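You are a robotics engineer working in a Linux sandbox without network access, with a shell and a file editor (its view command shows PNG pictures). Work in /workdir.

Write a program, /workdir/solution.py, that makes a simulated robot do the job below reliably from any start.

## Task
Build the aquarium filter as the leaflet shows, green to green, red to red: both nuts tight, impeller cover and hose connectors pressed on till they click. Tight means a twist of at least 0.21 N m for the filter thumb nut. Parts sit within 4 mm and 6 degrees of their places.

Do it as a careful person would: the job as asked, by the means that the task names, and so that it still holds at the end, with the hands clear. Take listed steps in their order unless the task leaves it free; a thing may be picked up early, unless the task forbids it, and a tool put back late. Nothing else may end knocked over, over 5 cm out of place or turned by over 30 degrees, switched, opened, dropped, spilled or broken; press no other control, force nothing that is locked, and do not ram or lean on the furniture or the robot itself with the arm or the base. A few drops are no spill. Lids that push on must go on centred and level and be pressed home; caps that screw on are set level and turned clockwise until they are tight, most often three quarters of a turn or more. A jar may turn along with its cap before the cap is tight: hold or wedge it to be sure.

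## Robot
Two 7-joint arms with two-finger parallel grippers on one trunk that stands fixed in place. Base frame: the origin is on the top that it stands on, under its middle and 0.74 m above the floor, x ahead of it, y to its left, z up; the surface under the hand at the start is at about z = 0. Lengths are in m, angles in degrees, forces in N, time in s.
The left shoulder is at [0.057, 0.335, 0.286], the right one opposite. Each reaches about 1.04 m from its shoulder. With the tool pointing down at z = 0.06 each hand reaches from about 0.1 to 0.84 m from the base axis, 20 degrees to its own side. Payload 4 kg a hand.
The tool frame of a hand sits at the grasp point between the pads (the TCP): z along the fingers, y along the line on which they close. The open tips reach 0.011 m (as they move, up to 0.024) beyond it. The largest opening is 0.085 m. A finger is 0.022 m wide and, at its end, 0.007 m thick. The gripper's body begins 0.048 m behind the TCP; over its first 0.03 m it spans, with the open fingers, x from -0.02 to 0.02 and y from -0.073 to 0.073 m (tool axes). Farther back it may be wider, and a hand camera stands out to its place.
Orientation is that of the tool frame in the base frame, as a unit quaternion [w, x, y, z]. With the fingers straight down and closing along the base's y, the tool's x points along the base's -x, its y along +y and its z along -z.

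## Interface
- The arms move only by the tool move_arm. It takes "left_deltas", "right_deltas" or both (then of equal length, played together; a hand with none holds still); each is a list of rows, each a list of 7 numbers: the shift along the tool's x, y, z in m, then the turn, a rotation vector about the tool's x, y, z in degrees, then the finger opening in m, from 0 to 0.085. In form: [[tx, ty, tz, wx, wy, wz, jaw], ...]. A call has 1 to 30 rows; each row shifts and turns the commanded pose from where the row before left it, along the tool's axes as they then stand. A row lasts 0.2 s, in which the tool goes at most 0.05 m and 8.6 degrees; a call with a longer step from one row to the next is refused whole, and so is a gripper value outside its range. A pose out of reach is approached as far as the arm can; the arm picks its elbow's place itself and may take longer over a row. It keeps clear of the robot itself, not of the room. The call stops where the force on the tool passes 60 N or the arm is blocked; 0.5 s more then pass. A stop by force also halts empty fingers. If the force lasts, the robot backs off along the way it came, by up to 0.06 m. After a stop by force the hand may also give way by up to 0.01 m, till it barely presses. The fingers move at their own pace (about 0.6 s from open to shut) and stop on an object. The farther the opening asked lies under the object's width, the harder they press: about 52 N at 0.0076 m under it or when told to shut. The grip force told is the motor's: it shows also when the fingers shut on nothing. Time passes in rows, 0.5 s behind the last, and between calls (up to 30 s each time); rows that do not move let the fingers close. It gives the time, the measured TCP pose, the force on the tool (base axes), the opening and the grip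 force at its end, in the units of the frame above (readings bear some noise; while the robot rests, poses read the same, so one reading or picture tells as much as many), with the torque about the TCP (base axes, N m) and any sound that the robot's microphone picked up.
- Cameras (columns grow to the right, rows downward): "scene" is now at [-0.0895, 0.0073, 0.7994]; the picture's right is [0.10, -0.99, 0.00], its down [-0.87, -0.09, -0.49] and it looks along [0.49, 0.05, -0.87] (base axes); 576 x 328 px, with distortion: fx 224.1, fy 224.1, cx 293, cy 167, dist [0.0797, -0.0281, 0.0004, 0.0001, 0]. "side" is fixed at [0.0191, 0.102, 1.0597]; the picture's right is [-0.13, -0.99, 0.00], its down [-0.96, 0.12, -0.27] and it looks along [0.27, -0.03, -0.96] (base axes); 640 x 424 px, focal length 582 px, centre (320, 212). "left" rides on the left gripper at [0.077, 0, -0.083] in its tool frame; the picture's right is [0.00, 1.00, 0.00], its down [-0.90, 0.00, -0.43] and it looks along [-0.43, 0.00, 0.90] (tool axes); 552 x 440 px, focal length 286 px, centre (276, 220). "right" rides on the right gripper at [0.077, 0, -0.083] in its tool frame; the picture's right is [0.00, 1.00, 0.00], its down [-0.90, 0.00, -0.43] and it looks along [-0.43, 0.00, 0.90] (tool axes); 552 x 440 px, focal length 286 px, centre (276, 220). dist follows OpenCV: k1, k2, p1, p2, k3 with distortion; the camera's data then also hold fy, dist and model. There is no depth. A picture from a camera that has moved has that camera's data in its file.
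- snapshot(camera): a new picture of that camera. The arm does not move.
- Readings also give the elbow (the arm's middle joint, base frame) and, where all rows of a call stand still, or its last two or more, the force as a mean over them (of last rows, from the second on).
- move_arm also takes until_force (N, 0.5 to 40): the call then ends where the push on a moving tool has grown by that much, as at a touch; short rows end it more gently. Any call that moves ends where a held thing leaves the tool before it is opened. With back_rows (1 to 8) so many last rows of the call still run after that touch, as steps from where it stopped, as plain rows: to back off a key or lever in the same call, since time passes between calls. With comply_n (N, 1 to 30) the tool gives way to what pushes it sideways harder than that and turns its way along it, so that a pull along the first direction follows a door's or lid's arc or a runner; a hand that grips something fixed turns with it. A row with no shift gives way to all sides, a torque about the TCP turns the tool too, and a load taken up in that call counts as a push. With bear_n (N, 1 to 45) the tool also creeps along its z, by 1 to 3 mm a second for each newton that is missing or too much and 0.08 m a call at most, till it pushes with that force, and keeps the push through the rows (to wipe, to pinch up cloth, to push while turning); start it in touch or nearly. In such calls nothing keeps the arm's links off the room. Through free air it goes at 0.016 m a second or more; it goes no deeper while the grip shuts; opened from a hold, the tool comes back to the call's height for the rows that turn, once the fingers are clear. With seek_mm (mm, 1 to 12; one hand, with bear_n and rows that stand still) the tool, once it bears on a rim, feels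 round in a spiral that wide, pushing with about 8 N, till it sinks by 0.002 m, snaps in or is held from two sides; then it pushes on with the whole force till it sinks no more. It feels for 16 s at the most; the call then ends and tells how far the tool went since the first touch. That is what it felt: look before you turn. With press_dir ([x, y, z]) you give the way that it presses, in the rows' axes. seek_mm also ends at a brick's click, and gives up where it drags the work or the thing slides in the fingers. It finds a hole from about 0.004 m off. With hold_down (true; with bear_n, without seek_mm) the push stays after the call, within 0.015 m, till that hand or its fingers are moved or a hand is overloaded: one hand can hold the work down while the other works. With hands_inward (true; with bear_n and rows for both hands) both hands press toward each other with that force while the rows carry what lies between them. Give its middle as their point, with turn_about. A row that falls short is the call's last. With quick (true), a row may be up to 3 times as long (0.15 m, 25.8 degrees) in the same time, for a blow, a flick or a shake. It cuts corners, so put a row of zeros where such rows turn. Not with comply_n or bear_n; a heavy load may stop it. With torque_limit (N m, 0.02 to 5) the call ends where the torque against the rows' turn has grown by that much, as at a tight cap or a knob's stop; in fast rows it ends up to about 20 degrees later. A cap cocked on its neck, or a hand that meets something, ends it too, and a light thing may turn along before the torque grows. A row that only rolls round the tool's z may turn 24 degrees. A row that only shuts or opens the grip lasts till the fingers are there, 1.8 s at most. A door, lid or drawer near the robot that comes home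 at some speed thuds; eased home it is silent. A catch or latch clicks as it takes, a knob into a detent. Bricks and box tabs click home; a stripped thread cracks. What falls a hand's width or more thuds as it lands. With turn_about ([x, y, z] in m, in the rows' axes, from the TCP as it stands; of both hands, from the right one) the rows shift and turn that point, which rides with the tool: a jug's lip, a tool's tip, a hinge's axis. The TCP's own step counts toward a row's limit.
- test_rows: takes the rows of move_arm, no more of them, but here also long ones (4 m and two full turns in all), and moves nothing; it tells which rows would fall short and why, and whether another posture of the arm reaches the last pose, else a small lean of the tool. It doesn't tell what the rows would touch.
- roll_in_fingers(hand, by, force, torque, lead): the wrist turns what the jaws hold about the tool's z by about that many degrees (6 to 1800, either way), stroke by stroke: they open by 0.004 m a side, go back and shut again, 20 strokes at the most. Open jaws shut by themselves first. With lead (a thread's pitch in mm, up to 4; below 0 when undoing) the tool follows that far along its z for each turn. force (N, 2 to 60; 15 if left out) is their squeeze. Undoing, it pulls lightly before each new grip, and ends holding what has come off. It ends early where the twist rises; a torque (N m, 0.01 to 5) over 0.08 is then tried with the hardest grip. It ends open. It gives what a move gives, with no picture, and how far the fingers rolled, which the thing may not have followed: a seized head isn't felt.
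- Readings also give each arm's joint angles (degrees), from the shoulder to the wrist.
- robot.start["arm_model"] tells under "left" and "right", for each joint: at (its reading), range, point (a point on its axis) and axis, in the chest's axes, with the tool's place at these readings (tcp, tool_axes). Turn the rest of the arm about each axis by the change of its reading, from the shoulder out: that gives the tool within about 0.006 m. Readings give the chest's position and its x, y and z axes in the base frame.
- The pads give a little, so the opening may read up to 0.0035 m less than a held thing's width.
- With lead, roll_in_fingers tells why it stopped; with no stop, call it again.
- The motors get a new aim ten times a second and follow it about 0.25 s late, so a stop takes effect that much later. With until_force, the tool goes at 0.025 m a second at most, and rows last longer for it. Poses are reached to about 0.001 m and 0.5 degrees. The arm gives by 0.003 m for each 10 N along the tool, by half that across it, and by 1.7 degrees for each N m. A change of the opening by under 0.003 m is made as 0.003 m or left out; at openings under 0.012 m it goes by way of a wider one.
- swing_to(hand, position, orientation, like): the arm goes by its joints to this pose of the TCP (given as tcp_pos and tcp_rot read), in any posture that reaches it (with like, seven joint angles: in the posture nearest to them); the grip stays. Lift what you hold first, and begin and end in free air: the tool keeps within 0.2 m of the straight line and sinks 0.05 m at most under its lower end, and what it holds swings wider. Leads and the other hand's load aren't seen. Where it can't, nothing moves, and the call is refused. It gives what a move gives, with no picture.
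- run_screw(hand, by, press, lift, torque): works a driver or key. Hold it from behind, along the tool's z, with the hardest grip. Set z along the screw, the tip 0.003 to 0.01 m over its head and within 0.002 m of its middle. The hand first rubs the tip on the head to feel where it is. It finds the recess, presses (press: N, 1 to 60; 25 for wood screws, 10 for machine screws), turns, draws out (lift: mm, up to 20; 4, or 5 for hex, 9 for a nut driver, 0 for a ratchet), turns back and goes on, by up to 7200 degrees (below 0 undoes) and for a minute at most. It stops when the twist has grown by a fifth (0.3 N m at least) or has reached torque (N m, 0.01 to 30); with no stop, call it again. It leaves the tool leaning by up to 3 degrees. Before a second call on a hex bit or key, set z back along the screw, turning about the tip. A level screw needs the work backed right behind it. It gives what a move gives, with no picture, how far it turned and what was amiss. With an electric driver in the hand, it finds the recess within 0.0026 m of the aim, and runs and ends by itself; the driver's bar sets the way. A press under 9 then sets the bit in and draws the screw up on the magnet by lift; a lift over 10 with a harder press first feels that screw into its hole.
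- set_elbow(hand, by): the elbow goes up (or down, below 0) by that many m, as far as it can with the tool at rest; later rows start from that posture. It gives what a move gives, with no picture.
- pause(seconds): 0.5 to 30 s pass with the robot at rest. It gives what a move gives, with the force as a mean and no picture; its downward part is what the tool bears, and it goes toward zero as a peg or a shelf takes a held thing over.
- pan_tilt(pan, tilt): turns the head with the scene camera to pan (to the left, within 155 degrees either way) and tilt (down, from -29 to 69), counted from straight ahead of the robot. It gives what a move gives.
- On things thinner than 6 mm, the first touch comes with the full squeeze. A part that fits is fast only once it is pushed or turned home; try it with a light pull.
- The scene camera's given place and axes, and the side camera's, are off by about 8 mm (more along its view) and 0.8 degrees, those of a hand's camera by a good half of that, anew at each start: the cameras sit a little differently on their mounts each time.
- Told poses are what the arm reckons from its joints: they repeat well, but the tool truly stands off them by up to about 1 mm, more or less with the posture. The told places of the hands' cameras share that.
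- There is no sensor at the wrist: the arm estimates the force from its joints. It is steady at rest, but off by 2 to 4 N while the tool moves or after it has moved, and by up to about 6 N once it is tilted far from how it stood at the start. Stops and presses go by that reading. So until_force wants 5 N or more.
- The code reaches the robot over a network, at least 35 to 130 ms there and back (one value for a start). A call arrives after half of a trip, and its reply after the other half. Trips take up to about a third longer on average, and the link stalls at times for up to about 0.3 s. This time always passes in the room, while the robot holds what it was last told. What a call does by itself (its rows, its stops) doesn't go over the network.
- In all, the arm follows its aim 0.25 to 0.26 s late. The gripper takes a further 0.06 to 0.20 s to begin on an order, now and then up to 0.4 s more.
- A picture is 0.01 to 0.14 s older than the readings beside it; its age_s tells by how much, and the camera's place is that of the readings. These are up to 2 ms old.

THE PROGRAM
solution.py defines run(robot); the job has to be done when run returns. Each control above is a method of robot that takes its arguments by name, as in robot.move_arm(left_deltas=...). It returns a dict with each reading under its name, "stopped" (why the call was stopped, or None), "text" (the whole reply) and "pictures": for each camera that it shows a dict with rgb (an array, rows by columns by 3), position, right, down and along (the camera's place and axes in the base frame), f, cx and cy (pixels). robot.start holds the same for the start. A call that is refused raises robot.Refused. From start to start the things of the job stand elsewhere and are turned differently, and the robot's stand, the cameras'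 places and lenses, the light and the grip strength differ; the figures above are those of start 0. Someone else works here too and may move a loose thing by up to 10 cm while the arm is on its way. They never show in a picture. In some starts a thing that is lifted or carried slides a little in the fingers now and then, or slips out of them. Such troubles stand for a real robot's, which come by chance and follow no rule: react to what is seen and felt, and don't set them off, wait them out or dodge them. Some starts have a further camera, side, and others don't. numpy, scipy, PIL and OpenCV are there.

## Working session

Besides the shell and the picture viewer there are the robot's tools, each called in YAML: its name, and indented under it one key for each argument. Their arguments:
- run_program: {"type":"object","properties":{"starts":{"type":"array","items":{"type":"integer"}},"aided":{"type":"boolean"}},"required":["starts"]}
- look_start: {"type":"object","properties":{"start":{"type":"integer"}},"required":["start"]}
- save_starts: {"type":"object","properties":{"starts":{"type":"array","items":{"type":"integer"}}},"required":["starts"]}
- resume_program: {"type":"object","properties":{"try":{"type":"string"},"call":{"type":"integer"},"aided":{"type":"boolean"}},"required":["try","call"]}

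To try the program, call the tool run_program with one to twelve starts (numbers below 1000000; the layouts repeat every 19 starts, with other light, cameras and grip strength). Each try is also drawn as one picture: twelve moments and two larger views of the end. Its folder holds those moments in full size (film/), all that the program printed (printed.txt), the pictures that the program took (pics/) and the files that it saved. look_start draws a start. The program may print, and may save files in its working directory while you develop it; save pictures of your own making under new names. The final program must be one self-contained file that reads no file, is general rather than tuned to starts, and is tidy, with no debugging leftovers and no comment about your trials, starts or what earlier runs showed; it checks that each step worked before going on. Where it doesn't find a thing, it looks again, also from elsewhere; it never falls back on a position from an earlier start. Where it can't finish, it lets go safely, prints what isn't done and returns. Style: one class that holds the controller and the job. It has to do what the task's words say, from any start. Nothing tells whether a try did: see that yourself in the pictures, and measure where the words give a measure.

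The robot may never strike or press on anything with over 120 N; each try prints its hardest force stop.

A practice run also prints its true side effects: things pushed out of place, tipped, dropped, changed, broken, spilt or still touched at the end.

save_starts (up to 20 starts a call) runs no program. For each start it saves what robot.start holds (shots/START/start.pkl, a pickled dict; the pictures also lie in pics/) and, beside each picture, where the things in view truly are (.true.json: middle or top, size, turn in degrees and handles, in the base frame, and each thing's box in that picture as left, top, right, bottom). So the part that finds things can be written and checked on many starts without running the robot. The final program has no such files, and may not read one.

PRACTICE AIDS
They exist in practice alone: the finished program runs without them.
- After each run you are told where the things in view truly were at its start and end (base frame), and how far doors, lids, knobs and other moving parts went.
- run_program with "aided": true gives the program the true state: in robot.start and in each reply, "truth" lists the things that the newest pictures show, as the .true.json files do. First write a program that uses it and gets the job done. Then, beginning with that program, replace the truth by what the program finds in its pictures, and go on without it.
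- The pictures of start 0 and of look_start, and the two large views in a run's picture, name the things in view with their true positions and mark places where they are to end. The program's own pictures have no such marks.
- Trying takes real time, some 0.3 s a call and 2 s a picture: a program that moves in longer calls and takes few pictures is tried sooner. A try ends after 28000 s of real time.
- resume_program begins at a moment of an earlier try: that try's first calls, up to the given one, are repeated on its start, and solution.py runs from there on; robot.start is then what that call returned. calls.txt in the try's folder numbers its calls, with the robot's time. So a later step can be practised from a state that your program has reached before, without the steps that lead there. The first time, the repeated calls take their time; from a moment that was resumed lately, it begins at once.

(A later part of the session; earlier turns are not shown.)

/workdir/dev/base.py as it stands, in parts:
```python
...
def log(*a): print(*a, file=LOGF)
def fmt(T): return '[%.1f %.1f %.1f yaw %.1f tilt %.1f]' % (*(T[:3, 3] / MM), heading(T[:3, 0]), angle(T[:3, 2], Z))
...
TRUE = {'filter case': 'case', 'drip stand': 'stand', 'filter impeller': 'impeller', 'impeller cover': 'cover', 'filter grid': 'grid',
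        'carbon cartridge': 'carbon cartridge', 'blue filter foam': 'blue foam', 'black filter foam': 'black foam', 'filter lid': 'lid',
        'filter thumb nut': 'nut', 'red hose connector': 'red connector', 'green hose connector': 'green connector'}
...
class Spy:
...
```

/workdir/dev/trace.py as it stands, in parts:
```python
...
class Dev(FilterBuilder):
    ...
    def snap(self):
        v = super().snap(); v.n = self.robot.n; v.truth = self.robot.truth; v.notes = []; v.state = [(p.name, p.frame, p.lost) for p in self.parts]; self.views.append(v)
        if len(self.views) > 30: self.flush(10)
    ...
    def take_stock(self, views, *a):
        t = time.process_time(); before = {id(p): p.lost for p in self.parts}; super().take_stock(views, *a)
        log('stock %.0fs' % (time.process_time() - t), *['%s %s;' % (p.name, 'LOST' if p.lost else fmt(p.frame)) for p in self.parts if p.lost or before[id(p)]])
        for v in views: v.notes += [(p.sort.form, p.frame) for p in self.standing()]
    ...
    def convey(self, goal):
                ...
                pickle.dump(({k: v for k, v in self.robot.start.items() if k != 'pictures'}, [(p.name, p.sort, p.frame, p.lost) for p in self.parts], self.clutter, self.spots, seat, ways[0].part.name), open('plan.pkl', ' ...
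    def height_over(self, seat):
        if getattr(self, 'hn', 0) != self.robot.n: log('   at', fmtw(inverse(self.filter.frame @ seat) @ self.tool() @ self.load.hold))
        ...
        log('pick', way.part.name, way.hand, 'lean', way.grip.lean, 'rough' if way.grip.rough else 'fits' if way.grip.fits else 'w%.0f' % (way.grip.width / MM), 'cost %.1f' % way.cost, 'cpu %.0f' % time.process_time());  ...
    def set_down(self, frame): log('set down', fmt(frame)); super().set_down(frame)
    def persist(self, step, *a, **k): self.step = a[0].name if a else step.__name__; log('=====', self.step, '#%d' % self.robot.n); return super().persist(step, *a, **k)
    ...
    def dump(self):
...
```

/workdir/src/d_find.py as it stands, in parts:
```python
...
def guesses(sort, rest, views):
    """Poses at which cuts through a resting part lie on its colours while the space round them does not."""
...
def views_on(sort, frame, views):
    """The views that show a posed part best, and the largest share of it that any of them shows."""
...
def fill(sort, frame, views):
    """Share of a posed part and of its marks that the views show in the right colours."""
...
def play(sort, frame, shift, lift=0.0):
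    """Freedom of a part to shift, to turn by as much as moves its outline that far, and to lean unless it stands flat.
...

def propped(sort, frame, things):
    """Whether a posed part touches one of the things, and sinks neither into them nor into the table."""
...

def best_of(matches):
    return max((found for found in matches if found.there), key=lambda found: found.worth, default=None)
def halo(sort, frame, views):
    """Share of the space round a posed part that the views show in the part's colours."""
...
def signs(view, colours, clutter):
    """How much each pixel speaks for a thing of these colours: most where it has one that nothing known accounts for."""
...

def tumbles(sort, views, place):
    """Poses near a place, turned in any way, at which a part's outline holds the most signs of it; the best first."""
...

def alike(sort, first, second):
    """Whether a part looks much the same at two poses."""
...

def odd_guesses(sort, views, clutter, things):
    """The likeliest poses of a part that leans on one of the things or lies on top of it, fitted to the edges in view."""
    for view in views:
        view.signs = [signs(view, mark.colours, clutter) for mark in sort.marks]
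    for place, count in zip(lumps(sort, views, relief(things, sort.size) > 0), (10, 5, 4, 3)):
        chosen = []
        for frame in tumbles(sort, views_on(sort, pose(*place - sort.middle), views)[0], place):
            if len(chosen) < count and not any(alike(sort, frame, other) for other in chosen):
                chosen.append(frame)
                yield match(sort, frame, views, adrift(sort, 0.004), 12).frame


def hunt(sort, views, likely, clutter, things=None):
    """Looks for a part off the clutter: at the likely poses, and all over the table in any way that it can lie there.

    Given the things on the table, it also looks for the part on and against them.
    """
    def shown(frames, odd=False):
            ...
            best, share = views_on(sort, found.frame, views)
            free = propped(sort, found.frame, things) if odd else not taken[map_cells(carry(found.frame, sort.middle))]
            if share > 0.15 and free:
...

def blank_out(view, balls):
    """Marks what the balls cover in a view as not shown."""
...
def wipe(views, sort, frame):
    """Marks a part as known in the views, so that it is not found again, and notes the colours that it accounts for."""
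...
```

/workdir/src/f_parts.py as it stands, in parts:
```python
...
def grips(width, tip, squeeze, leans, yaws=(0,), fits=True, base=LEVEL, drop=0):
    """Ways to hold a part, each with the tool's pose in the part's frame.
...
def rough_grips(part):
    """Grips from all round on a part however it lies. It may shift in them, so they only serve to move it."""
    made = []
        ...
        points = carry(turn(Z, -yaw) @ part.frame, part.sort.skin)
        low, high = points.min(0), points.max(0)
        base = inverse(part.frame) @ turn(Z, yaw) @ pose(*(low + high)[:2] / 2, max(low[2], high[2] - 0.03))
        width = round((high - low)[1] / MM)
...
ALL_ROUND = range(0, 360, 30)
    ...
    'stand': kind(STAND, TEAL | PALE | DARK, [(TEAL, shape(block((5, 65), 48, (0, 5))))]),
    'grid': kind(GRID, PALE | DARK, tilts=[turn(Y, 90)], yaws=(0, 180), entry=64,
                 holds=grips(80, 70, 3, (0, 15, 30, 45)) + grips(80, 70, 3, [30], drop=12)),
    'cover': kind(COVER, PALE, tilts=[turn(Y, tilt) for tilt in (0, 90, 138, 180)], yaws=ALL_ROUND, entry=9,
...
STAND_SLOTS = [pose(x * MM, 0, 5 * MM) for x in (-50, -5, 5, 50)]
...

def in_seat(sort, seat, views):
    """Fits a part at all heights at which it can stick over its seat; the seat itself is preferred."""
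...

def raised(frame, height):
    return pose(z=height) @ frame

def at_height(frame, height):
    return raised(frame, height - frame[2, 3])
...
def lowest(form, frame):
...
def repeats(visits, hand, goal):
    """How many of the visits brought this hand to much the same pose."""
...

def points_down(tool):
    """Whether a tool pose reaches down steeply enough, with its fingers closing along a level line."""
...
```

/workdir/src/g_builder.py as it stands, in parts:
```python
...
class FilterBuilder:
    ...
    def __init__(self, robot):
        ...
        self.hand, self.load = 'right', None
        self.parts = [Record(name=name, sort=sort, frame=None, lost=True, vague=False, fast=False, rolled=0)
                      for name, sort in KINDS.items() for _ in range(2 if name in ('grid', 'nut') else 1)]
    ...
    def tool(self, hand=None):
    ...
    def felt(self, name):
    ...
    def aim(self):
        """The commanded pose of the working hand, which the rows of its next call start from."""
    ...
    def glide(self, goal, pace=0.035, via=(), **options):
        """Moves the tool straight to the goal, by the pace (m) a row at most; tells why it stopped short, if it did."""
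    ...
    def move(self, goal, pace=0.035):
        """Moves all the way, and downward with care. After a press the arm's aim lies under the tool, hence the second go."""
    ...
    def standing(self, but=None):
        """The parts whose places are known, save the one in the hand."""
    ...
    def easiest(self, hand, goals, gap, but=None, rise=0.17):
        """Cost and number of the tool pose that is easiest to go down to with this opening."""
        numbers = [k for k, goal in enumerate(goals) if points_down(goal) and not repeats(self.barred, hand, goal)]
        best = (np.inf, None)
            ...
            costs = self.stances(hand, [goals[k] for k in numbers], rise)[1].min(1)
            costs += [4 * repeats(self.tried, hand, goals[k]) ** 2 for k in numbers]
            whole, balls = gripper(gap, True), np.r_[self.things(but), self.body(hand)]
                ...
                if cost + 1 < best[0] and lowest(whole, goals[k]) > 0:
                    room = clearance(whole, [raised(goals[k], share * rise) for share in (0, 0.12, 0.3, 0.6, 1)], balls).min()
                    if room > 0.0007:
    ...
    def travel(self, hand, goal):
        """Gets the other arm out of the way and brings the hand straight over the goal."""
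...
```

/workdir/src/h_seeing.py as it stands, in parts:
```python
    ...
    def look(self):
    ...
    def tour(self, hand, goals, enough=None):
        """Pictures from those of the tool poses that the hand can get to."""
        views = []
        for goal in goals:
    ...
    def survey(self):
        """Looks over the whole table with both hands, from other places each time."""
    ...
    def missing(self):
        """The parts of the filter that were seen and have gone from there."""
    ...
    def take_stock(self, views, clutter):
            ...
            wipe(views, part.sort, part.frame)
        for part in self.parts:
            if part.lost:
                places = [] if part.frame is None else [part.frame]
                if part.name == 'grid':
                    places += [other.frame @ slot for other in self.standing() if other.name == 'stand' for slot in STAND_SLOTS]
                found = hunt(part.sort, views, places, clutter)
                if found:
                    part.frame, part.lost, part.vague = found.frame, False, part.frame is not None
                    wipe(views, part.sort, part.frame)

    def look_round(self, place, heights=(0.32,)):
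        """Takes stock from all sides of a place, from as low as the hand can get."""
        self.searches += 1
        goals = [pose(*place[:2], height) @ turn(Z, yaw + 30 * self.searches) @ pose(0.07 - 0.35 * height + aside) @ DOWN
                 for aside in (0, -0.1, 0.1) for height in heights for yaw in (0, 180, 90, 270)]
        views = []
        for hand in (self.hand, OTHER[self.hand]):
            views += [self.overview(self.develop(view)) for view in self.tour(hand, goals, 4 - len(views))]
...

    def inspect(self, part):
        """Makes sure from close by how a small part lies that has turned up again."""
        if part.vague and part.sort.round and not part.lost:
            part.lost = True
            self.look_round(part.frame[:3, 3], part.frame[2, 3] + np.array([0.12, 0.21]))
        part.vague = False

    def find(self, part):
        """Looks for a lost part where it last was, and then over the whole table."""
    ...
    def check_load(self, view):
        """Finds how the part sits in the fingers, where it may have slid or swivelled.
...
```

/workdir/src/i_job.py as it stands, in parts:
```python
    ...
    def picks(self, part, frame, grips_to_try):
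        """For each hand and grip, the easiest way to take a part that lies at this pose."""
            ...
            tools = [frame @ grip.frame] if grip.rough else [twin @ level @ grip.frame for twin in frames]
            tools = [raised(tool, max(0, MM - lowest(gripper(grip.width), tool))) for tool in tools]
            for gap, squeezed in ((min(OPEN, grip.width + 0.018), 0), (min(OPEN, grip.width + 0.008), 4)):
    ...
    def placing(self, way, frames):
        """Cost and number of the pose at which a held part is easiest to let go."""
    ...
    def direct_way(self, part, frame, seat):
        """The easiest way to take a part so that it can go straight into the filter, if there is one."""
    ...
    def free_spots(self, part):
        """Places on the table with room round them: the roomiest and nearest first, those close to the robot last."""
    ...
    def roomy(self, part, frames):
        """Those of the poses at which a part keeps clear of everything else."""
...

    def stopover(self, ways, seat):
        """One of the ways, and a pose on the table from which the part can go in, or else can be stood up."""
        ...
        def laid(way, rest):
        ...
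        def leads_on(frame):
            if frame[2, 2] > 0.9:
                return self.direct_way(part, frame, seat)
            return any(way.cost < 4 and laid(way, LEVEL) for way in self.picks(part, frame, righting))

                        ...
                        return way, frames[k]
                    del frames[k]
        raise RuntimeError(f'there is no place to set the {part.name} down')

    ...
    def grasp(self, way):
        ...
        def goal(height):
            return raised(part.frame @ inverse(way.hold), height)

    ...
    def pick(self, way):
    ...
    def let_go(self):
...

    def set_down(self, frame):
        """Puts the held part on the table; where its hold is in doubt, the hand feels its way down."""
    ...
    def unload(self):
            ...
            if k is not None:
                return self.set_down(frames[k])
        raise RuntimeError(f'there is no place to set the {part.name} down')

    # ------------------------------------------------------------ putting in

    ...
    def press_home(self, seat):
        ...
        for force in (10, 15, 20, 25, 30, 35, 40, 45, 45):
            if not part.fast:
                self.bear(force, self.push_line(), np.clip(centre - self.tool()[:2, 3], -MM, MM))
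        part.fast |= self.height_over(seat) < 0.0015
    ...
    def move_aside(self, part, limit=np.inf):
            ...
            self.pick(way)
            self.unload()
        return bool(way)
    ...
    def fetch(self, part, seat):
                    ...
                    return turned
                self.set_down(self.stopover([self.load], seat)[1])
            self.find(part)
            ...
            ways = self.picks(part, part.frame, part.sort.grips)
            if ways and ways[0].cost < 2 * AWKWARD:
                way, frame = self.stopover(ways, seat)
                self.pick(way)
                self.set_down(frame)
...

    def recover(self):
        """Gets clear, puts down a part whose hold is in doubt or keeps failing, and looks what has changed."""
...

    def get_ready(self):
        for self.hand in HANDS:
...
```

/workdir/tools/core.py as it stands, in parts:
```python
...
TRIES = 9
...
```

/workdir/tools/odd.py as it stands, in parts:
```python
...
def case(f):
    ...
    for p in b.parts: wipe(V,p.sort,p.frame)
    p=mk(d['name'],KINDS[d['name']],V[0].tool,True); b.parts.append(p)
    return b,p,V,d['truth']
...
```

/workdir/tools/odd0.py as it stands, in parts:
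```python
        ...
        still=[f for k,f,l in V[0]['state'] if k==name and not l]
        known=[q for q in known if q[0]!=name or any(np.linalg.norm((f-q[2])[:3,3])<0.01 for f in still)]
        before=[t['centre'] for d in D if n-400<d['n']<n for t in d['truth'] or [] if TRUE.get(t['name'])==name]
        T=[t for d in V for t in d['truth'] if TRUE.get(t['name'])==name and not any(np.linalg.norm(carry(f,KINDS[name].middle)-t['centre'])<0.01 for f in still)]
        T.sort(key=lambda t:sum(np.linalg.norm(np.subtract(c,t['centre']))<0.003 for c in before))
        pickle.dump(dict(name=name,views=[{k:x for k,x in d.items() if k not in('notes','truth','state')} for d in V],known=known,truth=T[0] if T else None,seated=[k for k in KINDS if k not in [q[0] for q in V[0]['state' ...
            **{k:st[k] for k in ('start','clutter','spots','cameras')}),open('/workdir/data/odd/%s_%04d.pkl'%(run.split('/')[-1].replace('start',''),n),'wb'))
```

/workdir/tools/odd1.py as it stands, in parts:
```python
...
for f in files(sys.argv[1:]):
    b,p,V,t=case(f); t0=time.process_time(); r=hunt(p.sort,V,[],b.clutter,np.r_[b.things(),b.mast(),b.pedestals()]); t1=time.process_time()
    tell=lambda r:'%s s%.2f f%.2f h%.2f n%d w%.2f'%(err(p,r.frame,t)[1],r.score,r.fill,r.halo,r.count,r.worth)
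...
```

```bash
cd /workdir/tools && cat > odd3.py <<'E'
from odd import *
for f in files(sys.argv[1:]):
    b,p,V,t=case(f); T=np.r_[b.things(),b.mast(),b.pedestals()]; print(f[-16:-4],p.name,t['centre'],t['tilt']); _m=core.match; S=[]
    def spy(s,fr,*a): S.append(fr); return _m(s,fr,*a)
    core.match=spy; G=list(odd_guesses(p.sort,V,b.clutter,T)); core.match=_m
    print(' lumps',[(np.rint((l-t['centre'])/MM)).tolist() for l in lumps(p.sort,V,relief(T,p.sort.size)>0)[:4]])
    for s,g in zip(S,G):
        if err(p,s,t)[0]>150: continue
        r=match(p.sort,g,V,adrift(p.sort,0.002),8); gaps=distance(p.sort.form,carry(inverse(r.frame),T[:,:3]))
        print('  ',err(p,s,t)[1],'->',err(p,r.frame,t)[1],'s%.2f f%.2f'%(r.score,r.fill),'low %.0f gap %.0f in %d'%(carry(r.frame,p.sort.skin)[:,2].min()/MM,gaps.min()/MM,(gaps[T[:,3]==0]<-0.003).sum()))
E
python3 odd3.py 028_133 028_136_0654 028_139_1047 028_134_0442
```

```text
028_133_0075 impeller [0.294, 0.023, 0.082] 0
 lumps [[-2.0, 1.0, 12.0], [70.0, 37.0, -68.0], [78.0, -211.0, -76.0], [6.0, 353.0, -76.0]]
   err 7.8 tilt 45/0 -> err 6.6 tilt 35/0 s0.51 f0.94 low 58 gap 3 in 0
   err 8.6 tilt 45/0 -> err 4.7 tilt 23/0 s0.54 f0.96 low 59 gap -1 in 0
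   err 5.9 tilt 41/0 -> err 4.8 tilt 32/0 s0.54 f0.95 low 61 gap -5 in 2
   err 7.5 tilt 43/0 -> err 8.8 tilt 41/0 s0.50 f0.92 low 57 gap 4 in 0
   err 7.8 tilt 43/0 -> err 5.1 tilt 34/0 s0.52 f0.90 low 61 gap 3 in 0
   err 16.5 tilt 149/0 -> err 15.6 tilt 152/0 s0.52 f0.89 low 72 gap 9 in 0
   err 13.8 tilt 171/0 -> err 16.2 tilt 167/0 s0.57 f0.93 low 74 gap 7 in 0
   err 16.9 tilt 148/0 -> err 16.0 tilt 159/0 s0.54 f0.89 low 73 gap 8 in 0
   err 16.1 tilt 140/0 -> err 14.6 tilt 157/0 s0.55 f0.92 low 71 gap 4 in 0
   err 13.9 tilt 170/0 -> err 15.7 tilt 166/0 s0.59 f0.93 low 73 gap 5 in 0
   err 106.3 tilt 77/0 -> err 99.5 tilt 85/0 s0.27 f0.40 low -1 gap 0 in 0
   err 105.4 tilt 69/0 -> err 100.2 tilt 80/0 s0.27 f0.30 low 2 gap -1 in 0
   err 103.7 tilt 64/0 -> err 102.6 tilt 52/0 s0.20 f0.37 low -7 gap -1 in 0
   err 103.4 tilt 63/0 -> err 102.6 tilt 61/0 s0.20 f0.37 low -5 gap -1 in 0
   err 105.3 tilt 74/0 -> err 99.3 tilt 72/0 s0.18 f0.36 low -0 gap -4 in 3
028_134_0442 grid [0.294, 0.194, 0.044] 16
 lumps [[2.0, 6.0, -30.0], [102.0, -282.0, -6.0], [110.0, -166.0, -6.0], [-38.0, 170.0, -14.0]]
   err 44.2 tilt 97/16 -> err 45.4 tilt 94/16 s0.50 f1.00 low -2 gap -2 in 0
   err 44.5 tilt 88/16 -> err 49.7 tilt 85/16 s0.56 f0.93 low -4 gap -2 in 0
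   err 41.9 tilt 86/16 -> err 44.5 tilt 91/16 s0.49 f0.99 low 2 gap -2 in 0
   err 48.8 tilt 92/16 -> err 51.0 tilt 86/16 s0.46 f0.98 low -1 gap -2 in 0
   err 43.3 tilt 99/16 -> err 44.2 tilt 105/16 s0.44 f1.00 low -5 gap -2 in 0
   err 37.2 tilt 87/16 -> err 40.4 tilt 90/16 s0.45 f0.99 low 4 gap -2 in 0
   err 37.3 tilt 105/16 -> err 41.1 tilt 107/16 s0.41 f1.00 low 1 gap -2 in 0
   err 42.4 tilt 87/16 -> err 46.5 tilt 79/16 s0.44 f1.00 low -3 gap -2 in 0
   err 47.6 tilt 99/16 -> err 54.0 tilt 106/16 s0.49 f0.99 low -8 gap -2 in 0
028_136_0654 blue foam [0.269, -0.147, 0.031] 106
 lumps [[11.0, 19.0, 23.0]]
   err 7.8 tilt 94/106 -> err 0.5 tilt 108/106 s0.82 f1.00 low -1 gap 9 in 0
   err 0.9 tilt 104/106 -> err 0.5 tilt 108/106 s0.82 f1.00 low -1 gap 9 in 0
   err 3.8 tilt 83/106 -> err 7.2 tilt 89/106 s0.49 f0.99 low 4 gap 0 in 0
   err 4.4 tilt 90/106 -> err 0.4 tilt 108/106 s0.81 f1.00 low -1 gap 8 in 0
   err 5.0 tilt 86/106 -> err 1.3 tilt 91/106 s0.38 f0.99 low -1 gap 13 in 0
   err 4.2 tilt 99/106 -> err 11.2 tilt 96/106 s0.41 f0.92 low 6 gap 5 in 0
   err 3.3 tilt 103/106 -> err 9.2 tilt 91/106 s0.52 f0.94 low -2 gap 5 in 0
   err 4.8 tilt 96/106 -> err 5.1 tilt 90/106 s0.41 f0.95 low 9 gap 1 in 0
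   err 6.2 tilt 92/106 -> err 7.3 tilt 91/106 s0.49 f0.95 low -1 gap 6 in 0
   err 4.4 tilt 76/106 -> err 8.3 tilt 73/106 s0.40 f0.97 low -5 gap 13 in 0
028_139_1047 lid [0.386, -0.066, 0.08] 25
 lumps [[-42.0, 26.0, 30.0], [50.0, -26.0, -18.0], [-6.0, 490.0, -66.0], [170.0, -38.0, -34.0]]
   err 5.6 tilt 23/25 -> err 1.0 tilt 25/25 s0.81 f0.97 low 0 gap -18 in 99
   err 4.6 tilt 23/25 -> err 1.0 tilt 25/25 s0.81 f0.97 low 0 gap -18 in 99
   err 10.7 tilt 26/25 -> err 7.2 tilt 22/25 s0.28 f0.88 low 2 gap -18 in 284
   err 9.8 tilt 155/25 -> err 6.5 tilt 156/25 s0.39 f0.85 low 23 gap -2 in 0
   err 12.0 tilt 152/25 -> err 10.3 tilt 154/25 s0.44 f0.95 low 25 gap -2 in 0
   err 9.2 tilt 150/25 -> err 13.3 tilt 152/25 s0.49 f0.62 low 4 gap -18 in 125
   err 9.1 tilt 147/25 -> err 13.5 tilt 149/25 s0.46 f0.64 low -1 gap -18 in 137
   err 7.6 tilt 146/25 -> err 8.1 tilt 147/25 s0.35 f0.88 low 15 gap -4 in 2
   err 9.2 tilt 135/25 -> err 5.8 tilt 135/25 s0.43 f0.66 low 1 gap -5 in 8
   err 8.1 tilt 145/25 -> err 16.2 tilt 147/25 s0.46 f0.68 low -4 gap -18 in 73
   err 11.1 tilt 22/25 -> err 1.0 tilt 25/25 s0.81 f0.97 low 0 gap -18 in 99
   err 6.0 tilt 23/25 -> err 1.0 tilt 25/25 s0.81 f0.97 low 0 gap -18 in 99
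   err 20.8 tilt 14/25 -> err 1.2 tilt 25/25 s0.76 f0.97 low 0 gap -18 in 103
   err 8.9 tilt 25/25 -> err 5.9 tilt 28/25 s0.36 f0.76 low 2 gap -18 in 155
   err 2.0 tilt 39/25 -> err 7.7 tilt 43/25 s0.34 f0.83 low -19 gap -18 in 200
   err 10.4 tilt 127/25 -> err 8.3 tilt 126/25 s0.23 f0.65 low 17 gap -18 in 343
   err 116.4 tilt 37/25 -> err 116.9 tilt 37/25 s0.25 f0.47 low 4 gap -18 in 0
   err 118.8 tilt 4/25 -> err 117.4 tilt 1/25 s0.27 f0.54 low 28 gap -17 in 0
```

```bash
cd /workdir && python3 - <<'E'
import sys; sys.path.insert(0,'/workdir/tools')
from ed import *
f='src/d_find.py'
between(f,'def tumbles(','def alike','''def tumbles(sort, views, place, tops, rest):
    """Poses near a place and on the map's tops at which a part's outline holds the most signs of it; the best first.

    The part is tilted as in the rest, or in any way if none is given.
    """
    rng = np.random.default_rng(0)
    marks = [facets(mark.form, rng, 40 if k else 200) for k, mark in enumerate(sort.marks)]

    def rate(turns, places):
        surfaces = [(points - sort.middle) @ turns + places[:, None] for points, _ in marks]
        over = surfaces[0][..., 2] - tops[map_cells(surfaces[0])]
        score = -(over < -0.003).mean(1) / 2 - 5 * np.maximum(over.min(1), 0) - 0.03 * ((places - place) ** 2).sum(1) / sort.size ** 2
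        for view in views:
            sight = turns @ (view.frame[:3, 3] - place) / np.linalg.norm(view.frame[:3, 3] - place)
            for shown, surface, (_, normals) in zip(view.signs, surfaces, marks):
                score += (sample(shown, project(view, surface)) * np.abs(sight @ normals.T)).sum(1) / (200 * len(views))
        return score

    axes, kept = (np.ones(3), 40) if rest is None else (Z, 6)
    turns = (LEVEL if rest is None else rest)[:3, :3].T @ Rotation.from_rotvec(axes * rng.uniform(-3.2, 3.2, (75 * kept, 3))).as_matrix()
    places = place + 0.25 * sort.size * rng.normal(size=(len(turns), 3))
    best = np.argsort(-rate(turns, places))[:kept]
    for spread in np.geomspace(0.3, 0.04, 14):
        parents = np.repeat(best, 20)
        steps = spread * rng.normal(size=(len(parents), 6))
        steps[::20] = 0
        turns = turns[parents] @ Rotation.from_rotvec(axes * steps[:, :3]).as_matrix()
        places = places[parents] + 0.4 * sort.size * steps[:, 3:]
        scores = rate(turns, places)
        best = scores.reshape(kept, 20).argmax(1) + 20 * np.arange(kept)
    return [pose(*places[k], turns[k].T) @ pose(*-sort.middle) for k in sorted(best, key=lambda k: -scores[k])]


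''')
between(f,'def odd_guesses(','def hunt','''def odd_guesses(sort, views, clutter, things):
    """The likeliest poses of a part that leans on one of the things or lies on top of it, fitted to the edges in view."""
    for view in views:
        view.signs = [signs(view, mark.colours, clutter) for mark in sort.marks]
    tops, chosen = cv2.erode(relief(things, 2 * CELL), np.ones((5, 5))), []
    for place, count in zip(lumps(sort, views, relief(things, sort.size) > 0), (8, 4, 3)):
        best = views_on(sort, pose(*place - sort.middle), views)[0]
        for rest in [*sort.rests, None]:
            enough = len(chosen) + (count if rest is None else 1)
            for frame in tumbles(sort, best, place, tops, rest):
                if len(chosen) < enough and not any(alike(sort, frame, other) for other in chosen):
                    chosen.append(frame)
    return [match(sort, frame, views, adrift(sort, 0.004)).frame for frame in chosen]


''')
between(f,'def propped(','def best_of','''def propped(sort, frame, things, view):
    """Whether a posed part lies close by one of the things, and sinks neither into the table nor into a part known in the view."""
    core = carry(frame, (sort.skin + sort.middle) / 2)
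    sunk = max((distance(form, carry(inverse(place), core)) < 0).mean() for form, place in view.hiders)
    return (sunk < 0.15 and carry(frame, sort.skin)[:, 2].min() > -0.004
            and (distance(sort.form, carry(inverse(frame), things[:, :3])) - things[:, 3]).min() < 0.015)


''')
sub(f,"propped(sort, found.frame, things)","propped(sort, found.frame, things, best[0])")
sub('tools/odd0.py',"        before=[","        if name in('grid','nut') and not still and sum(k==name for k,f,l in V[0]['state'])==2: known+=[(name,KINDS[name].form,[f for k,f,l in V[0]['state'] if k==name][1])]\n        before=[")
sub('tools/odd0.py',"known=[q for q in known if q[0]!=name or any(np.linalg.norm((f-q[2])[:3,3])<0.01 for f in still)]","known=[q for q in known if q[0]!=name]+[(name,KINDS[name].form,f) for f in still]")
sub('tools/odd0.py',"T.sort(key=lambda t:sum(np.linalg.norm(np.subtract(c,t['centre']))<0.003 for c in before))","T.sort(key=lambda t:0.1*any(np.linalg.norm(np.subtract(c,t['centre']))<0.003 for c in before)+np.linalg.norm(np.mean([d['tool'][:2,3] for d in V],0)-t['centre'][:2]))")
E
cd tools && export OMP_NUM_THREADS=1 && python3 odd0.py 028 && (python3 odd1.py 028_133 028_134_04 028_139_04 028_139_02 >/tmp/a & python3 odd1.py 028_136_04 028_136_06 028_136_13 028_139_1 >/tmp/b; wait; cat /tmp/a /tmp/b)
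```

```text
028_133_0075 impell 4 ok  err 1.6 tilt 0/0 s0.84 f0.95 h0.00 n367 w1.25 | err 16.1 tilt 167/0 s0.60 f0.93 h0.00 n261 w0.99 11s
028_134_0442 grid 4 ok  err 1.9 tilt 164/16 s0.89 f1.00 h0.01 n244 w1.31 | err 6.7 tilt 90/16 s0.69 f1.00 h0.00 n257 w1.12 5s
028_139_0215 cover 4 BAD err 4.2 tilt 88/76 s0.61 f0.94 h0.00 n252 w1.06 | [] 7s
028_139_0491 grid 4 ok  err 1.3 tilt 71/109 s0.88 f1.00 h0.00 n373 w1.30 | err 16.1 tilt 91/109 s0.67 f1.00 h0.12 n244 w1.10 4s
028_136_0495 grid 4 ok  err 1.1 tilt 178/3 s0.82 f0.98 h0.00 n231 w1.24 | err 5.9 tilt 87/3 s0.69 f0.99 h0.00 n248 w1.11 5s
028_136_0654 blue f 4 ok  err 0.5 tilt 108/106 s0.82 f1.00 h0.00 n452 w1.25 | err 11.6 tilt 89/106 s0.50 f1.00 h0.01 n456 w0.98 4s
028_136_1347 nut 8 ok  err 0.5 tilt 0/0 s0.72 f1.00 h0.00 n299 w1.20 | err 0.5 tilt 179/0 s0.43 f1.00 h0.03 n463 w0.90 6s
028_139_1047 lid 4 ok  err 1.0 tilt 25/25 s0.81 f0.97 h0.00 n1478 w1.23 | err 11.2 tilt 154/25 s0.44 f0.95 h0.05 n910 w0.83 16s
```

```bash
cd /workdir && python3 - <<'E'
import sys; sys.path.insert(0,'/workdir/tools')
from ed import *
f='src/f_parts.py'
between(f,'def points_down',None,'''def points_down(tool, slant=0.25):
    """Whether a tool pose reaches down steeply enough, with its fingers closing along a line of this slant at most."""
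    return tool[2, 2] < -0.42 and abs(tool[2, 1]) < slant
''')
sub(f,'def at_height','''def backed(tool, height):
    """A tool pose raised so that fingers on either side of a part slide off it, however they slant."""
    up = Z - tool[2, 1] * tool[:3, 1]
    return pose(*min(height, 0.05) * up[:2] / max(up[2], 0.5), height) @ tool


def at_height''')
sub(f,'''        low, high = points.min(0), points.max(0)
        base = inverse(part.frame) @ turn(Z, yaw) @ pose(*(low + high)[:2] / 2, max(low[2], high[2] - 0.03))''','''        points = points[points[:, 2] > points[:, 2].max() - 0.03]
        low, high = points.min(0), points.max(0)
        base = inverse(part.frame) @ turn(Z, yaw) @ pose(*(low + high)[:2] / 2, low[2])''')
sub(f,'Grips from all round on a part however it lies.','Grips from all round on the top of a part however it lies.')
sub(f,'''tilts=[turn(Y, 90)], yaws=(0, 180), entry=64,
                 holds=grips(80, 70, 3, (0, 15, 30, 45)) + grips(80, 70, 3, [30], drop=12)),''','''tilts=(LEVEL, turn(Y, 90)), yaws=(0, 180), entry=64,
                 holds=grips(80, 70, 3, (0, 15, 30, 45)) + grips(80, 70, 3, [30], drop=12) + grips(80, 50, 3, (60, 90), fits=False)),''')
f='src/g_builder.py'
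sub(f,"if points_down(goal) and not repeats","if points_down(goal, 0.58) and not repeats")
sub(f,"4 * repeats(self.tried, hand, goals[k]) ** 2 for","4 * repeats(self.tried, hand, goals[k]) ** 2 + 12 * abs(goals[k][2, 1]) for")
sub(f,"[raised(goals[k], share * rise) for","[backed(goals[k], share * rise) for")
sub(f,"frame=None, lost=True, vague=False,","frame=None, seat=None, lost=True, vague=False,")
f='src/i_job.py'
sub(f,"tools = [raised(tool, max(0, MM - lowest","tools = [backed(tool, max(0, MM - lowest")
sub(f,"return raised(part.frame @ inverse(way.hold), height)","return backed(part.frame @ inverse(way.hold), height)")
sub(f,'''            if frame[2, 2] > 0.9:
                return self.direct_way(part, frame, seat)
            return any(way.cost < 4 and laid(way, LEVEL) for way in self.picks(part, frame, righting))''','''            ways_up = self.picks(part, frame, righting) if frame[2, 2] < 0.9 else []
            return any(way.cost < 4 and laid(way, LEVEL) for way in ways_up) or self.direct_way(part, frame, seat)''')
sub(f,'''                    del frames[k]
        raise RuntimeError(f'there is no place to set the {part.name} down')''','''                    del frames[k]
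        return None, None''')
sub(f,'''                self.set_down(self.stopover([self.load], seat)[1])''','''                self.unload(self.stopover([self.load], seat)[1])''')
sub(f,'''            if ways and ways[0].cost < 2 * AWKWARD:
                way, frame = self.stopover(ways, seat)
                self.pick(way)''','''            way, frame = self.stopover(ways, seat) if ways and ways[0].cost < 2 * AWKWARD else (None, None)
            if way:
                self.pick(way)''')
between(f,'    def set_down(','    # ------------------------------------------------------------ putting in','''    def set_down(self, frame=None):
        """Puts the held part on the table, at a pose or on any free place. Where its hold is in doubt, the hand feels its way."""
        load, frame = self.load, self.any_place() if frame is None else frame
        self.shunned.append(frame[:2, 3])
        self.travel(load.hand, frame @ inverse(load.hold))
        if load.sure:
            self.move(raised(frame, 0.04) @ inverse(load.hold))
            self.check_load(self.look())
            self.move(raised(frame, 0.005) @ inverse(load.hold), 0.01)
        depth = 0.009 if load.sure else lowest(gripper(self.felt('finger_gap')), self.aim) - 0.002
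        self.glide(raised(self.aim, -depth), MM if load.sure else 0.003, until_force=6)
        self.let_go()
        load.part.frame, load.part.lost = frame, not load.sure
        self.find(load.part)

''')
sub(f,'''    def stopover(''','''    def any_place(self):
        """A free pose on the table for the held part, lying as it lay when it was taken."""
        part, held = self.load.part, self.load.taken @ self.load.hold
        lie = pose(*-carry(held, part.sort.middle)[:2], -carry(held, part.sort.skin)[:, 2].min()) @ held
        for spot in self.free_spots(part):
            frames = self.roomy(part, [pose(*spot) @ turn(Z, yaw) @ lie for yaw in ALL_ROUND])
            k = self.placing(self.load, [raised(frame, 0.01) for frame in frames])[1]
            if k is not None:
                return frames[k]
        raise RuntimeError(f'there is no place to set the {part.name} down')

    def stopover(''')
sub(f,"self.unload(","self.set_down(",0)
sub(f,'''        if not part.fast:
            seat = self.bring(part, seat)''','''        part.seat = seat
        if not part.fast:
            seat = self.bring(part, seat)''')
between(f,'    def recover(','    def get_ready','''    def recover(self, thorough):
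        """Gets clear, puts down a part whose hold is in doubt or keeps failing, and looks what has changed."""
        self.get_clear()
        if self.load:
            self.load.setbacks += 1
            if self.load.setbacks > 2 or not self.load.sure:
                self.set_down()
        elif thorough:
            for part in self.parts:
                part.lost |= part.seat is not None and not part.fast
            self.survey()
        elif self.cameras.keys() == set(HANDS):
            self.look_round(self.aim[:3, 3])
        for part in self.missing():
            self.find(part)

    def persist(self, step, *arguments, tries=TRIES):
        """Tries a step till it has worked; tells whether it did."""
        for attempt in range(tries):
            try:
                if self.setback:
                    self.recover(thorough=attempt % 4 == 3)
                step(*arguments)
            except (RuntimeError, self.robot.Refused) as trouble:
                self.setback = trouble
            else:
                self.setback = None
                return True
        return False

''')
f='src/d_find.py'
between(f,'def hunt(','def blank_out','''def hunt(sort, views, likely, clutter, things=None, seat=None):
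    """Looks for a part off the clutter: at the likely poses, and all over the table in any way that it can lie there.

    Given the things on the table, it also looks on and against them, and given the part's seat, in that.
    """
    def rated(found, doubt=0.0):
        best, share = views_on(sort, found.frame, views)
        found.halo = halo(sort, found.frame, best)
        found.worth -= found.halo / 2 + 4 / (found.count + 1) + doubt
        found.there &= share > 0.15 and (not doubt or found.score > 0.52 and found.count > 90)
        return found

    def lying(frame):
        found = rated(match(sort, frame, views, play(sort, frame, 0.004), 8))
        found.there &= not taken[map_cells(carry(found.frame, sort.middle))]
        return found

    taken = relief(clutter, CELL)
    usual = list(map(lying, likely))
    if things is None and any(found.there and found.score > 0.55 for found in usual):
        return best_of(usual)
    ranked = sorted(((2 * score + fill(sort, frame, views_on(sort, frame, views)[0]), frame)
                     for rest in sort.rests for score, frame in guesses(sort, rest, views)), key=lambda guess: -guess[0])
    others = [lying(frame) for _, frame in ranked[:12]]
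    if things is not None:
        odd = (match(sort, frame, views, adrift(sort, 0.002), 8) for frame in odd_guesses(sort, views, clutter, things))
        others += [rated(found, 0.06) for found in odd if propped(sort, found.frame, things, views[0])]
    if seat is not None:
        others += [rated(found, 0.03) for found in seat_fits(sort, seat, views)]
    return best_of(usual + [found for found in others if found.halo < 0.45])


''')
f='src/f_parts.py'
between(f,'def in_seat(','def raised','''def seat_fits(sort, seat, views):
    """Fits of a part at all heights at which it can stick over its seat."""
    starts = [raised(seat, height) for height in np.arange(0, sort.entry + 0.008, 0.005)]
    return [match(sort, start, views, play(sort, start, 0.0004 if sort.round else 0.001, 0.0012), 8) for start in starts]


def in_seat(sort, seat, views):
    """The best fit of a part in or over its seat; the seat itself is preferred."""
    fits = seat_fits(sort, seat, views)
    for found in fits:
        found.worth -= 0.1 * (found.frame[2, 3] > seat[2, 3] + 0.003)
    return best_of(fits)


''')
f='src/h_seeing.py'
between(f,'''        for part in self.parts:
            if part.lost:
                places''','    def look_round','''        for part in self.parts:
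            found = part.lost and self.search(part, views, clutter)
            if found:
                part.frame, part.lost, part.vague = found.frame, False, part.frame is not None
                wipe(views, part.sort, part.frame)

    def search(self, part, views, clutter):
        """Hunts for a part. A loose one that has gone from where it was may have fallen anywhere."""
        places = [] if part.frame is None else [part.frame]
        if part.name == 'grid':
            places += [other.frame @ slot for other in self.standing() if other.name == 'stand' for slot in STAND_SLOTS]
        if part.frame is None and part.seat is None or part.name in ('case', 'stand'):
            return hunt(part.sort, views, places, clutter)
        seat = None if part.seat is None or self.filter.lost else self.filter.frame @ part.seat
        return hunt(part.sort, views, places, clutter, np.r_[self.things(), self.mast(), self.pedestals()], seat)

''')
between(f,'    def inspect(','    def find(','''    def inspect(self, part):
        """Makes sure from close by how a part lies that has turned up again."""
        if part.vague and not part.lost and part is not self.filter:
            middle, part.lost = carry(part.frame, part.sort.middle), True
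            self.look_round(middle, middle[2] + np.array([0.11, 0.2] if part.sort.round else [0.2, 0.3]))
        part.vague = False

''')
E
grep -n "clutter" src/h_seeing.py
```

```text
78:        self.take_stock(views, self.clutter[:0])
80:            self.clutter = leftovers(views)
89:    def take_stock(self, views, clutter):
90:        """Checks the parts that the views show well, and hunts off the clutter for those that are missing."""
99:            found = part.lost and self.search(part, views, clutter)
104:    def search(self, part, views, clutter):
110:            return hunt(part.sort, views, places, clutter)
112:        return hunt(part.sort, views, places, clutter, np.r_[self.things(), self.mast(), self.pedestals()], seat)
123:            self.take_stock(views, self.clutter)
```

```bash
cd /workdir && python3 - <<'E'
import sys; sys.path.insert(0,'/workdir/tools')
from ed import *
f='src/d_find.py'
sub(f,"def odd_guesses(sort, views, clutter, things)","def odd_guesses(sort, views, things)")
sub(f,"signs(view, mark.colours, clutter) for","signs(view, mark.colours, things[things[:, 3] > 0]) for")
sub(f,"odd_guesses(sort, views, clutter, things))","odd_guesses(sort, views, things))")
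f='src/h_seeing.py'
between(f,'    def look_round(','        views = []','''    def look_round(self, place, level=0.0, heights=(0.32,)):
        """Takes stock from all sides of a place, from the lowest of the heights over its level that the hand can get to."""
        self.searches += 1
        goals = [pose(*place[:2], level + height) @ turn(Z, yaw + 30 * self.searches) @ pose(0.07 - 0.35 * height + aside) @ DOWN
                 for aside in (0, -0.1, 0.1) for height in heights for yaw in (0, 180, 90, 270)]
''')
sub(f,"self.look_round(middle, middle[2] + np.array([0.11, 0.2] if part.sort.round else [0.2, 0.3]))","self.look_round(middle, middle[2], (0.11, 0.2) if part.sort.round else (0.2, 0.3))")
for g in ('tools/odd2.py','tools/odd3.py'): sub(g,'V,b.clutter,','V,')
sub('dev/trace.py',"v.state = [(p.name, p.frame, p.lost) for p in self.parts];","v.state = [(p.name, p.frame, p.lost) for p in self.parts]; v.clutter = self.clutter; v.seat = next((p.seat for p in self.parts if p.seat is not None), None);")
sub('dev/trace.py',"""'LOST' if p.lost else fmt(p.frame))""","""'LOST' if p.lost else fmt(p.frame) + ' ' + self.err(p.name, p.sort, p.frame, Record(truth=[t for v in views for t in v.truth or []])))""")
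between('dev/trace.py','    def stopover','    def height_over','')
sub('dev/trace.py',"    def set_down(self, frame): log('set down', fmt(frame)); super().set_down(frame)","    def set_down(self, frame=None):\n        free = frame is None; frame = self.any_place() if free else frame; log('set down', fmt(frame), 'anywhere' * free); super().set_down(frame)")
sub('tools/odd0.py',"**{k:st[k] for k in ('start','clutter','spots','cameras')})","**{k:V[0].get(k,st.get(k)) for k in ('start','clutter','spots','cameras','seat')})")
sub('tools/odd0.py',"('notes','truth','state')","('notes','truth','state','clutter','seat')")
sub('tools/odd1.py',"np.r_[b.things(),b.mast(),b.pedestals()])","np.r_[b.things(),b.mast(),b.pedestals()],b.filter.frame@p.seat)")
sub('tools/odd.py',"b.parts.append(p)","b.parts.append(p); p.seat=d.get('seat')\n    if p.seat is None: p.seat=[pose(x*MM,0,z*MM) for n,x,z in LEAFLET if n==p.name][-1]")
sub('tools/odd.py',"vague=False,","vague=False,seat=None,")
E
cat > dev/drop2.py <<'E'
# test harness: lets each part fall over its seat, the filter or another thing, to try the recovery
import random
ONLY = None
class Drop(Dev):
    left = 0
    def line_up(self, seat):
        if self.left <= 0: return super().line_up(seat)
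        self.left -= 1; r = self.rng; L = self.load; u = r.random(); S = L.part.sort.size
        if u < 0.25:
            how = 'seat'; self.travel(L.hand, self.over(seat, 0)); self.move(pose(r.gauss(0, 0.002), r.gauss(0, 0.002)) @ self.over(seat, L.part.sort.entry + r.uniform(0.008, 0.04)))
        else:
            for _ in range(20):
                if u < 0.75: how = 'filter'; p = carry(self.filter.frame, [seat[0, 3] + r.uniform(-0.07, 0.07), r.uniform(-0.045 - S / 2, 0.045 + S / 2), 0])
                else:
                    o = r.choice([q for q in self.standing() if not q.sort.round]); how = o.name; p = carry(o.frame, r.choice(o.sort.skin)) + [r.gauss(0, S / 3), r.gauss(0, S / 3), 0]
                goal = self.over(seat, L.part.sort.entry + 0.02); goal = pose(*(p - carry(goal @ L.hold, L.part.sort.middle))[:2]) @ goal
                goal = pose(*goal[:2, 3]) @ turn(Z, r.gauss(0, 20)) @ pose(*-goal[:2, 3]) @ goal
                if self.convey(goal): break
        jaw = self.jaw[self.hand]; self.set_jaw(L.grip.width + 0.008); self.call('pause', seconds=0.5)
        log('DROP', L.part.name, '#%d' % self.robot.n, '->', (self.tool()[:3, 3] * 1e3).round().tolist(), how); self.glide(raised(self.aim, 0.03)); self.set_jaw(jaw)
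        raise RuntimeError('the held thing left the tool')
    def persist(self, step, *a, **k):
        if not a: return super().persist(step, *a, **k)
        self.left = 1 if ONLY is None else ONLY.get(a[0].name, 0)
        if ONLY and not any(p.name in ONLY for p in self.parts): return False
        if super().persist(step, *a, tries=4 + self.left): return True
        log('GIVEUP', a[0].name); self.failed.append(a[0].name)
        if self.load or a[0].name == 'lid': return False
        self.parts = [p for p in self.parts if p is not a[0]]
        for t in {tuple(t['centre']): t for v in self.views[-8:] for t in v.truth}.values():
            if TRUE.get(t['name']) == a[0].name and not any(np.linalg.norm(carry(p.frame, p.sort.middle) - t['centre']) < 0.01 for p in self.standing()):
                log('LEFT', t); q = carry(inverse(self.filter.frame), t['centre'])
                if abs(q[0]) < 0.14 and abs(q[1]) < 0.07 or a[0].name in ('grid', 'nut'): return False
                self.clutter = np.r_[self.clutter, [[*t['centre'], 0.02]]]
        return True
def run(robot):
    d = Drop(Spy(robot)); d.robot.dev = d; d.failed = []; d.rng = random.Random(int(robot.start['pictures']['scene']['rgb'].sum()))
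    try: d.build()
    except Exception: log(traceback.format_exc()); print(traceback.format_exc()[-500:])
    log('END', d.setbacks); print(len(d.setbacks), 'setbacks; gave up', d.failed); d.dump()
E
cd tools && export OMP_NUM_THREADS=1 && (python3 odd1.py 028_133 028_134 028_139_0 >/tmp/a & python3 odd1.py 028_136 028_139_1 >/tmp/b; wait; cat /tmp/a /tmp/b | cut -c5-130); cat plan1.py stock.py det2.py | head -70
```

```text
133_0075 impell 4 ok  err 1.6 tilt 0/0 s0.84 f0.95 h0.00 n367 w1.25 | err 16.1 tilt 167/0 s0.60 f0.93 h0.00 n261 w0.99 12s
134_0126 impell 4 ok  err 0.7 tilt 0/0 s0.55 f0.98 h0.00 n300 w1.03 | [] 12s
134_0189 cover 8 ok  err 0.6 tilt 139/138 s0.48 f1.00 h0.04 n596 w0.96 | [] 10s
134_0372 grid 4 ok  err 2.8 tilt 180/0 s0.78 f0.93 h0.00 n222 w1.16 | [] 6s
134_0442 grid 4 ok  err 1.9 tilt 164/16 s0.89 f1.00 h0.01 n244 w1.31 | err 6.7 tilt 90/16 s0.69 f1.00 h0.00 n257 w1.12 8s
134_0627 carbon 4 ok  err 0.9 tilt 0/0 s0.76 f1.00 h0.00 n351 w1.25 | err 8.1 tilt 89/0 s0.47 f0.97 h0.07 n359 w0.91 7s
134_0691 blue f 4 ok  err 0.5 tilt 0/0 s0.83 f1.00 h0.00 n374 w1.32 | err 9.4 tilt 90/0 s0.60 f0.97 h0.00 n394 w1.01 7s
134_0757 black  4 ok  err 2.1 tilt 10/11 s0.76 f1.00 h0.03 n369 w1.18 | err 9.7 tilt 90/11 s0.61 f0.97 h0.03 n425 w1.01 8s
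139_0075 impell 4 ok  err 0.8 tilt 76/76 s0.76 f0.99 h0.03 n288 w1.22 | [] 11s
139_0215 cover 4 BAD err 4.2 tilt 88/76 s0.61 f0.94 h0.00 n252 w1.06 | [] 7s
139_0383 grid 4 ok  err 0.6 tilt 90/90 s0.93 f1.00 h0.00 n419 w1.42 | err 269.1 tilt 91/90 s0.53 f0.88 h0.03 n342 w0.88 6s
139_0491 grid 4 ok  err 1.3 tilt 71/109 s0.88 f1.00 h0.00 n373 w1.30 | err 16.1 tilt 91/109 s0.67 f1.00 h0.12 n244 w1.10 6s
139_0600 carbon 4 ok  err 1.1 tilt 0/0 s0.77 f0.96 h0.00 n353 w1.24 | err 6.3 tilt 88/0 s0.54 f0.93 h0.00 n356 w0.99 6s
139_0663 blue f 4 ok  err 0.7 tilt 0/0 s0.83 f1.00 h0.00 n368 w1.25 | err 6.5 tilt 89/0 s0.62 f0.98 h0.00 n428 w1.04 7s
139_0984 black  4 ok  err 1.2 tilt 0/0 s0.86 f1.00 h0.00 n382 w1.35 | err 8.5 tilt 90/0 s0.55 f0.99 h0.03 n404 w1.01 9s
136_0074 impell 4 ok  err 0.2 tilt 77/76 s0.62 f0.96 h0.00 n286 w1.09 | [] 8s
136_0162 cover 4 ok  err 0.6 tilt 139/138 s0.69 f1.00 h0.00 n290 w1.18 | [] 9s
136_0304 grid 4 ok  err 2.0 tilt 107/107 s0.87 f0.99 h0.00 n312 w1.29 | err 12.9 tilt 89/107 s0.70 f1.00 h0.11 n243 w1.13 7s
136_0495 grid 4 ok  err 1.1 tilt 178/3 s0.82 f0.98 h0.00 n231 w1.24 | err 5.9 tilt 87/3 s0.69 f0.99 h0.00 n248 w1.11 7s
136_0562 carbon 4 ok  err 0.2 tilt 0/0 s0.72 f0.98 h0.00 n353 w1.20 | err 6.0 tilt 90/0 s0.56 f0.95 h0.00 n352 w0.97 7s
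136_0654 blue f 4 ok  err 0.5 tilt 108/106 s0.82 f1.00 h0.00 n452 w1.25 | err 11.6 tilt 89/106 s0.50 f1.00 h0.01 n456 w0.98 5s
136_1121 black  4 ok  err 2.1 tilt 91/90 s0.78 f1.00 h0.03 n401 w1.25 | err 158.1 tilt 3/90 s0.55 f0.91 h0.00 n231 w0.96 8s
136_1186 lid 4 ok  err 0.6 tilt 0/0 s0.63 f0.98 h0.00 n1368 w1.12 | [] 16s
136_1267 nut 8 ok  err 0.7 tilt 0/0 s0.66 f1.00 h0.00 n303 w1.15 | [] 6s
136_1347 nut 8 ok  err 0.5 tilt 0/0 s0.72 f1.00 h0.00 n299 w1.20 | err 0.5 tilt 179/0 s0.43 f1.00 h0.03 n463 w0.90 6s
136_1476 red co 8 ok  err 0.2 tilt 0/0 s0.60 f0.84 h0.00 n352 w1.01 | [] 8s
139_1047 lid 4 ok  err 1.0 tilt 25/25 s0.81 f0.97 h0.00 n1478 w1.23 | [] 17s
# offline: survey from a recorded dataset, then plan every step
from lib import *
_src=open('/workdir/dev/base.py').read(); exec(_src[_src.index('def fmt('):_src.index('class Spy')])
import time
def stocked(s):
    if s>28:
        import show
        run=('012_start%d' if s<38 else '015_start%d')%s; b=FilterBuilder(Record(start=show.load(run)['start'])); V=[v for v in show.views(run)[:18] if v.tool[2,3]>0.41]
    else:
      d=pickle.load(open(glob.glob(f'/workdir/runs/010_start{s}/survey.pkl')[-1],'rb')); b=FilterBuilder(Record(start=d['start'])); V=[]
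      for e in d['views']:
        v=Record(**e); v.image=cv2.imdecode(v.image,1).astype(np.float32)
        v.body=np.concatenate([b.mast(),b.pedestals()]+[beads(forward(b.chains[h],v.joints[h])[1][1:6],0.05) for h in HANDS]); V.append(v)
    b.tour=lambda hand,goals:[v for v in V if v.hand==hand]; b.survey(); return b
def cached(s,fresh=False):
    f=f'/tmp/stock{s}.pkl'
    if fresh or not os.path.exists(f):
        b=stocked(s); pickle.dump((b.robot.start,[(p.frame,p.lost) for p in b.parts],b.clutter,b.spots),open(f,'wb'))
    st,P,c,sp=pickle.load(open(f,'rb')); b=FilterBuilder(Record(start=st)); b.clutter,b.spots=c,sp
    for p,(f,l) in zip(b.parts,P): p.frame,p.lost=f,l
    return b
class Dry(FilterBuilder):
    """Plans with instant moves."""
    def call(self,control,**k):
        if control=='pan_tilt': self.reading['head pan, tilt']=[k['pan'],60]; self.txt+=' pan%d'%k['pan']
    def grasp(self,way):
        way.part.frame=way.part.frame@way.twin; self.hand=way.hand; self.load=way; way.taken=way.part.frame@inverse(way.hold); self.aims[way.hand]=way.taken
        self.txt+=' %s%s%d %.1f'%('' if way.part.name==self.now else way.part.name[:5]+':',way.hand[0],way.grip.lean,way.cost)
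    pick=grasp
    def move(self,goal,pace=0): self.aims[self.hand]=goal
    def let_go(self): self.load.part.frame=self.aim@self.load.hold; self.load=None
    def look(self): pass
    def inspect(self,part): pass
    def track(self,*a): pass
    def set_down(self,frame): self.load.part.frame=frame; self.load=None; self.txt+='>t%.0f'%angle(frame[:3,2],Z)
def plan(b,s):
    b.__class__=Dry; b.txt='cramp %.1f'%b.cramp(b.filter.frame); b.now=''; t0=time.process_time()
    try: b.make_room()
    except RuntimeError as e: b.txt+=' ***%s'%e
    b.txt+=' %.1f %.0fs'%(b.cramp(b.filter.frame),time.process_time()-t0)
    for name,x,z in LEAFLET:
        t=time.process_time(); part=[p for p in b.parts if p.name==name][0]; seat=pose(x*MM,0,z*MM); b.txt+='|'+name[:5]; b.now=name
        try: b.fetch(part,seat); b.txt+='+%.1f'%b.seating(b.load,seat)[0]
        except RuntimeError as e: b.txt+=' ***%s'%e
        b.load=None; b.parts=[p for p in b.parts if p is not part]; b.filter.sort=with_part(b.filter.sort,part.sort,seat); dt=time.process_time()-t
        b.txt+=' %.0fs'%dt if dt>5 else ''
    print(s,b.txt,'total %.0fs'%(time.process_time()-t0),flush=True)
if __name__=='__main__':
    for s in map(int,sys.argv[1:]): plan(cached(s,'FRESH' in os.environ),s)
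from plan1 import *
import truth
for s in map(int,sys.argv[1:]):
    b=cached(s,True); print(s,*['%s %s'%(p.name,'LOST' if p.lost else fmt(p.frame)) for p in b.parts if p.lost or p.name=='nut'],len(b.clutter),flush=True)
# survey detection scores on all recorded surveys: true part's score, and the best wrong one
from sv import *
import time, re
def load_any(key):
    if key.startswith('010'):
        d=pickle.load(open(glob.glob(f'/workdir/runs/{key}/survey.pkl')[-1],'rb')); b=FilterBuilder(Record(start=d['start'])); V=[]
        for e in d['views']:
            v=Record(**e); v.image=cv2.imdecode(v.image,1).astype(np.float32)
            v.body=np.concatenate([b.mast(),b.pedestals()]+[beads(forward(b.chains[h],v.joints[h])[1][1:6],0.05) for h in HANDS]); V.append(v)
        return b,V
    return survey_views(key)

_src=open('/workdir/dev/base.py').read(); exec(_src[_src.index('TRUE = {'):_src.index('class Spy')])
def truths(V):
    T=[]
    for v in V:
        for t in v.truth or []:
```

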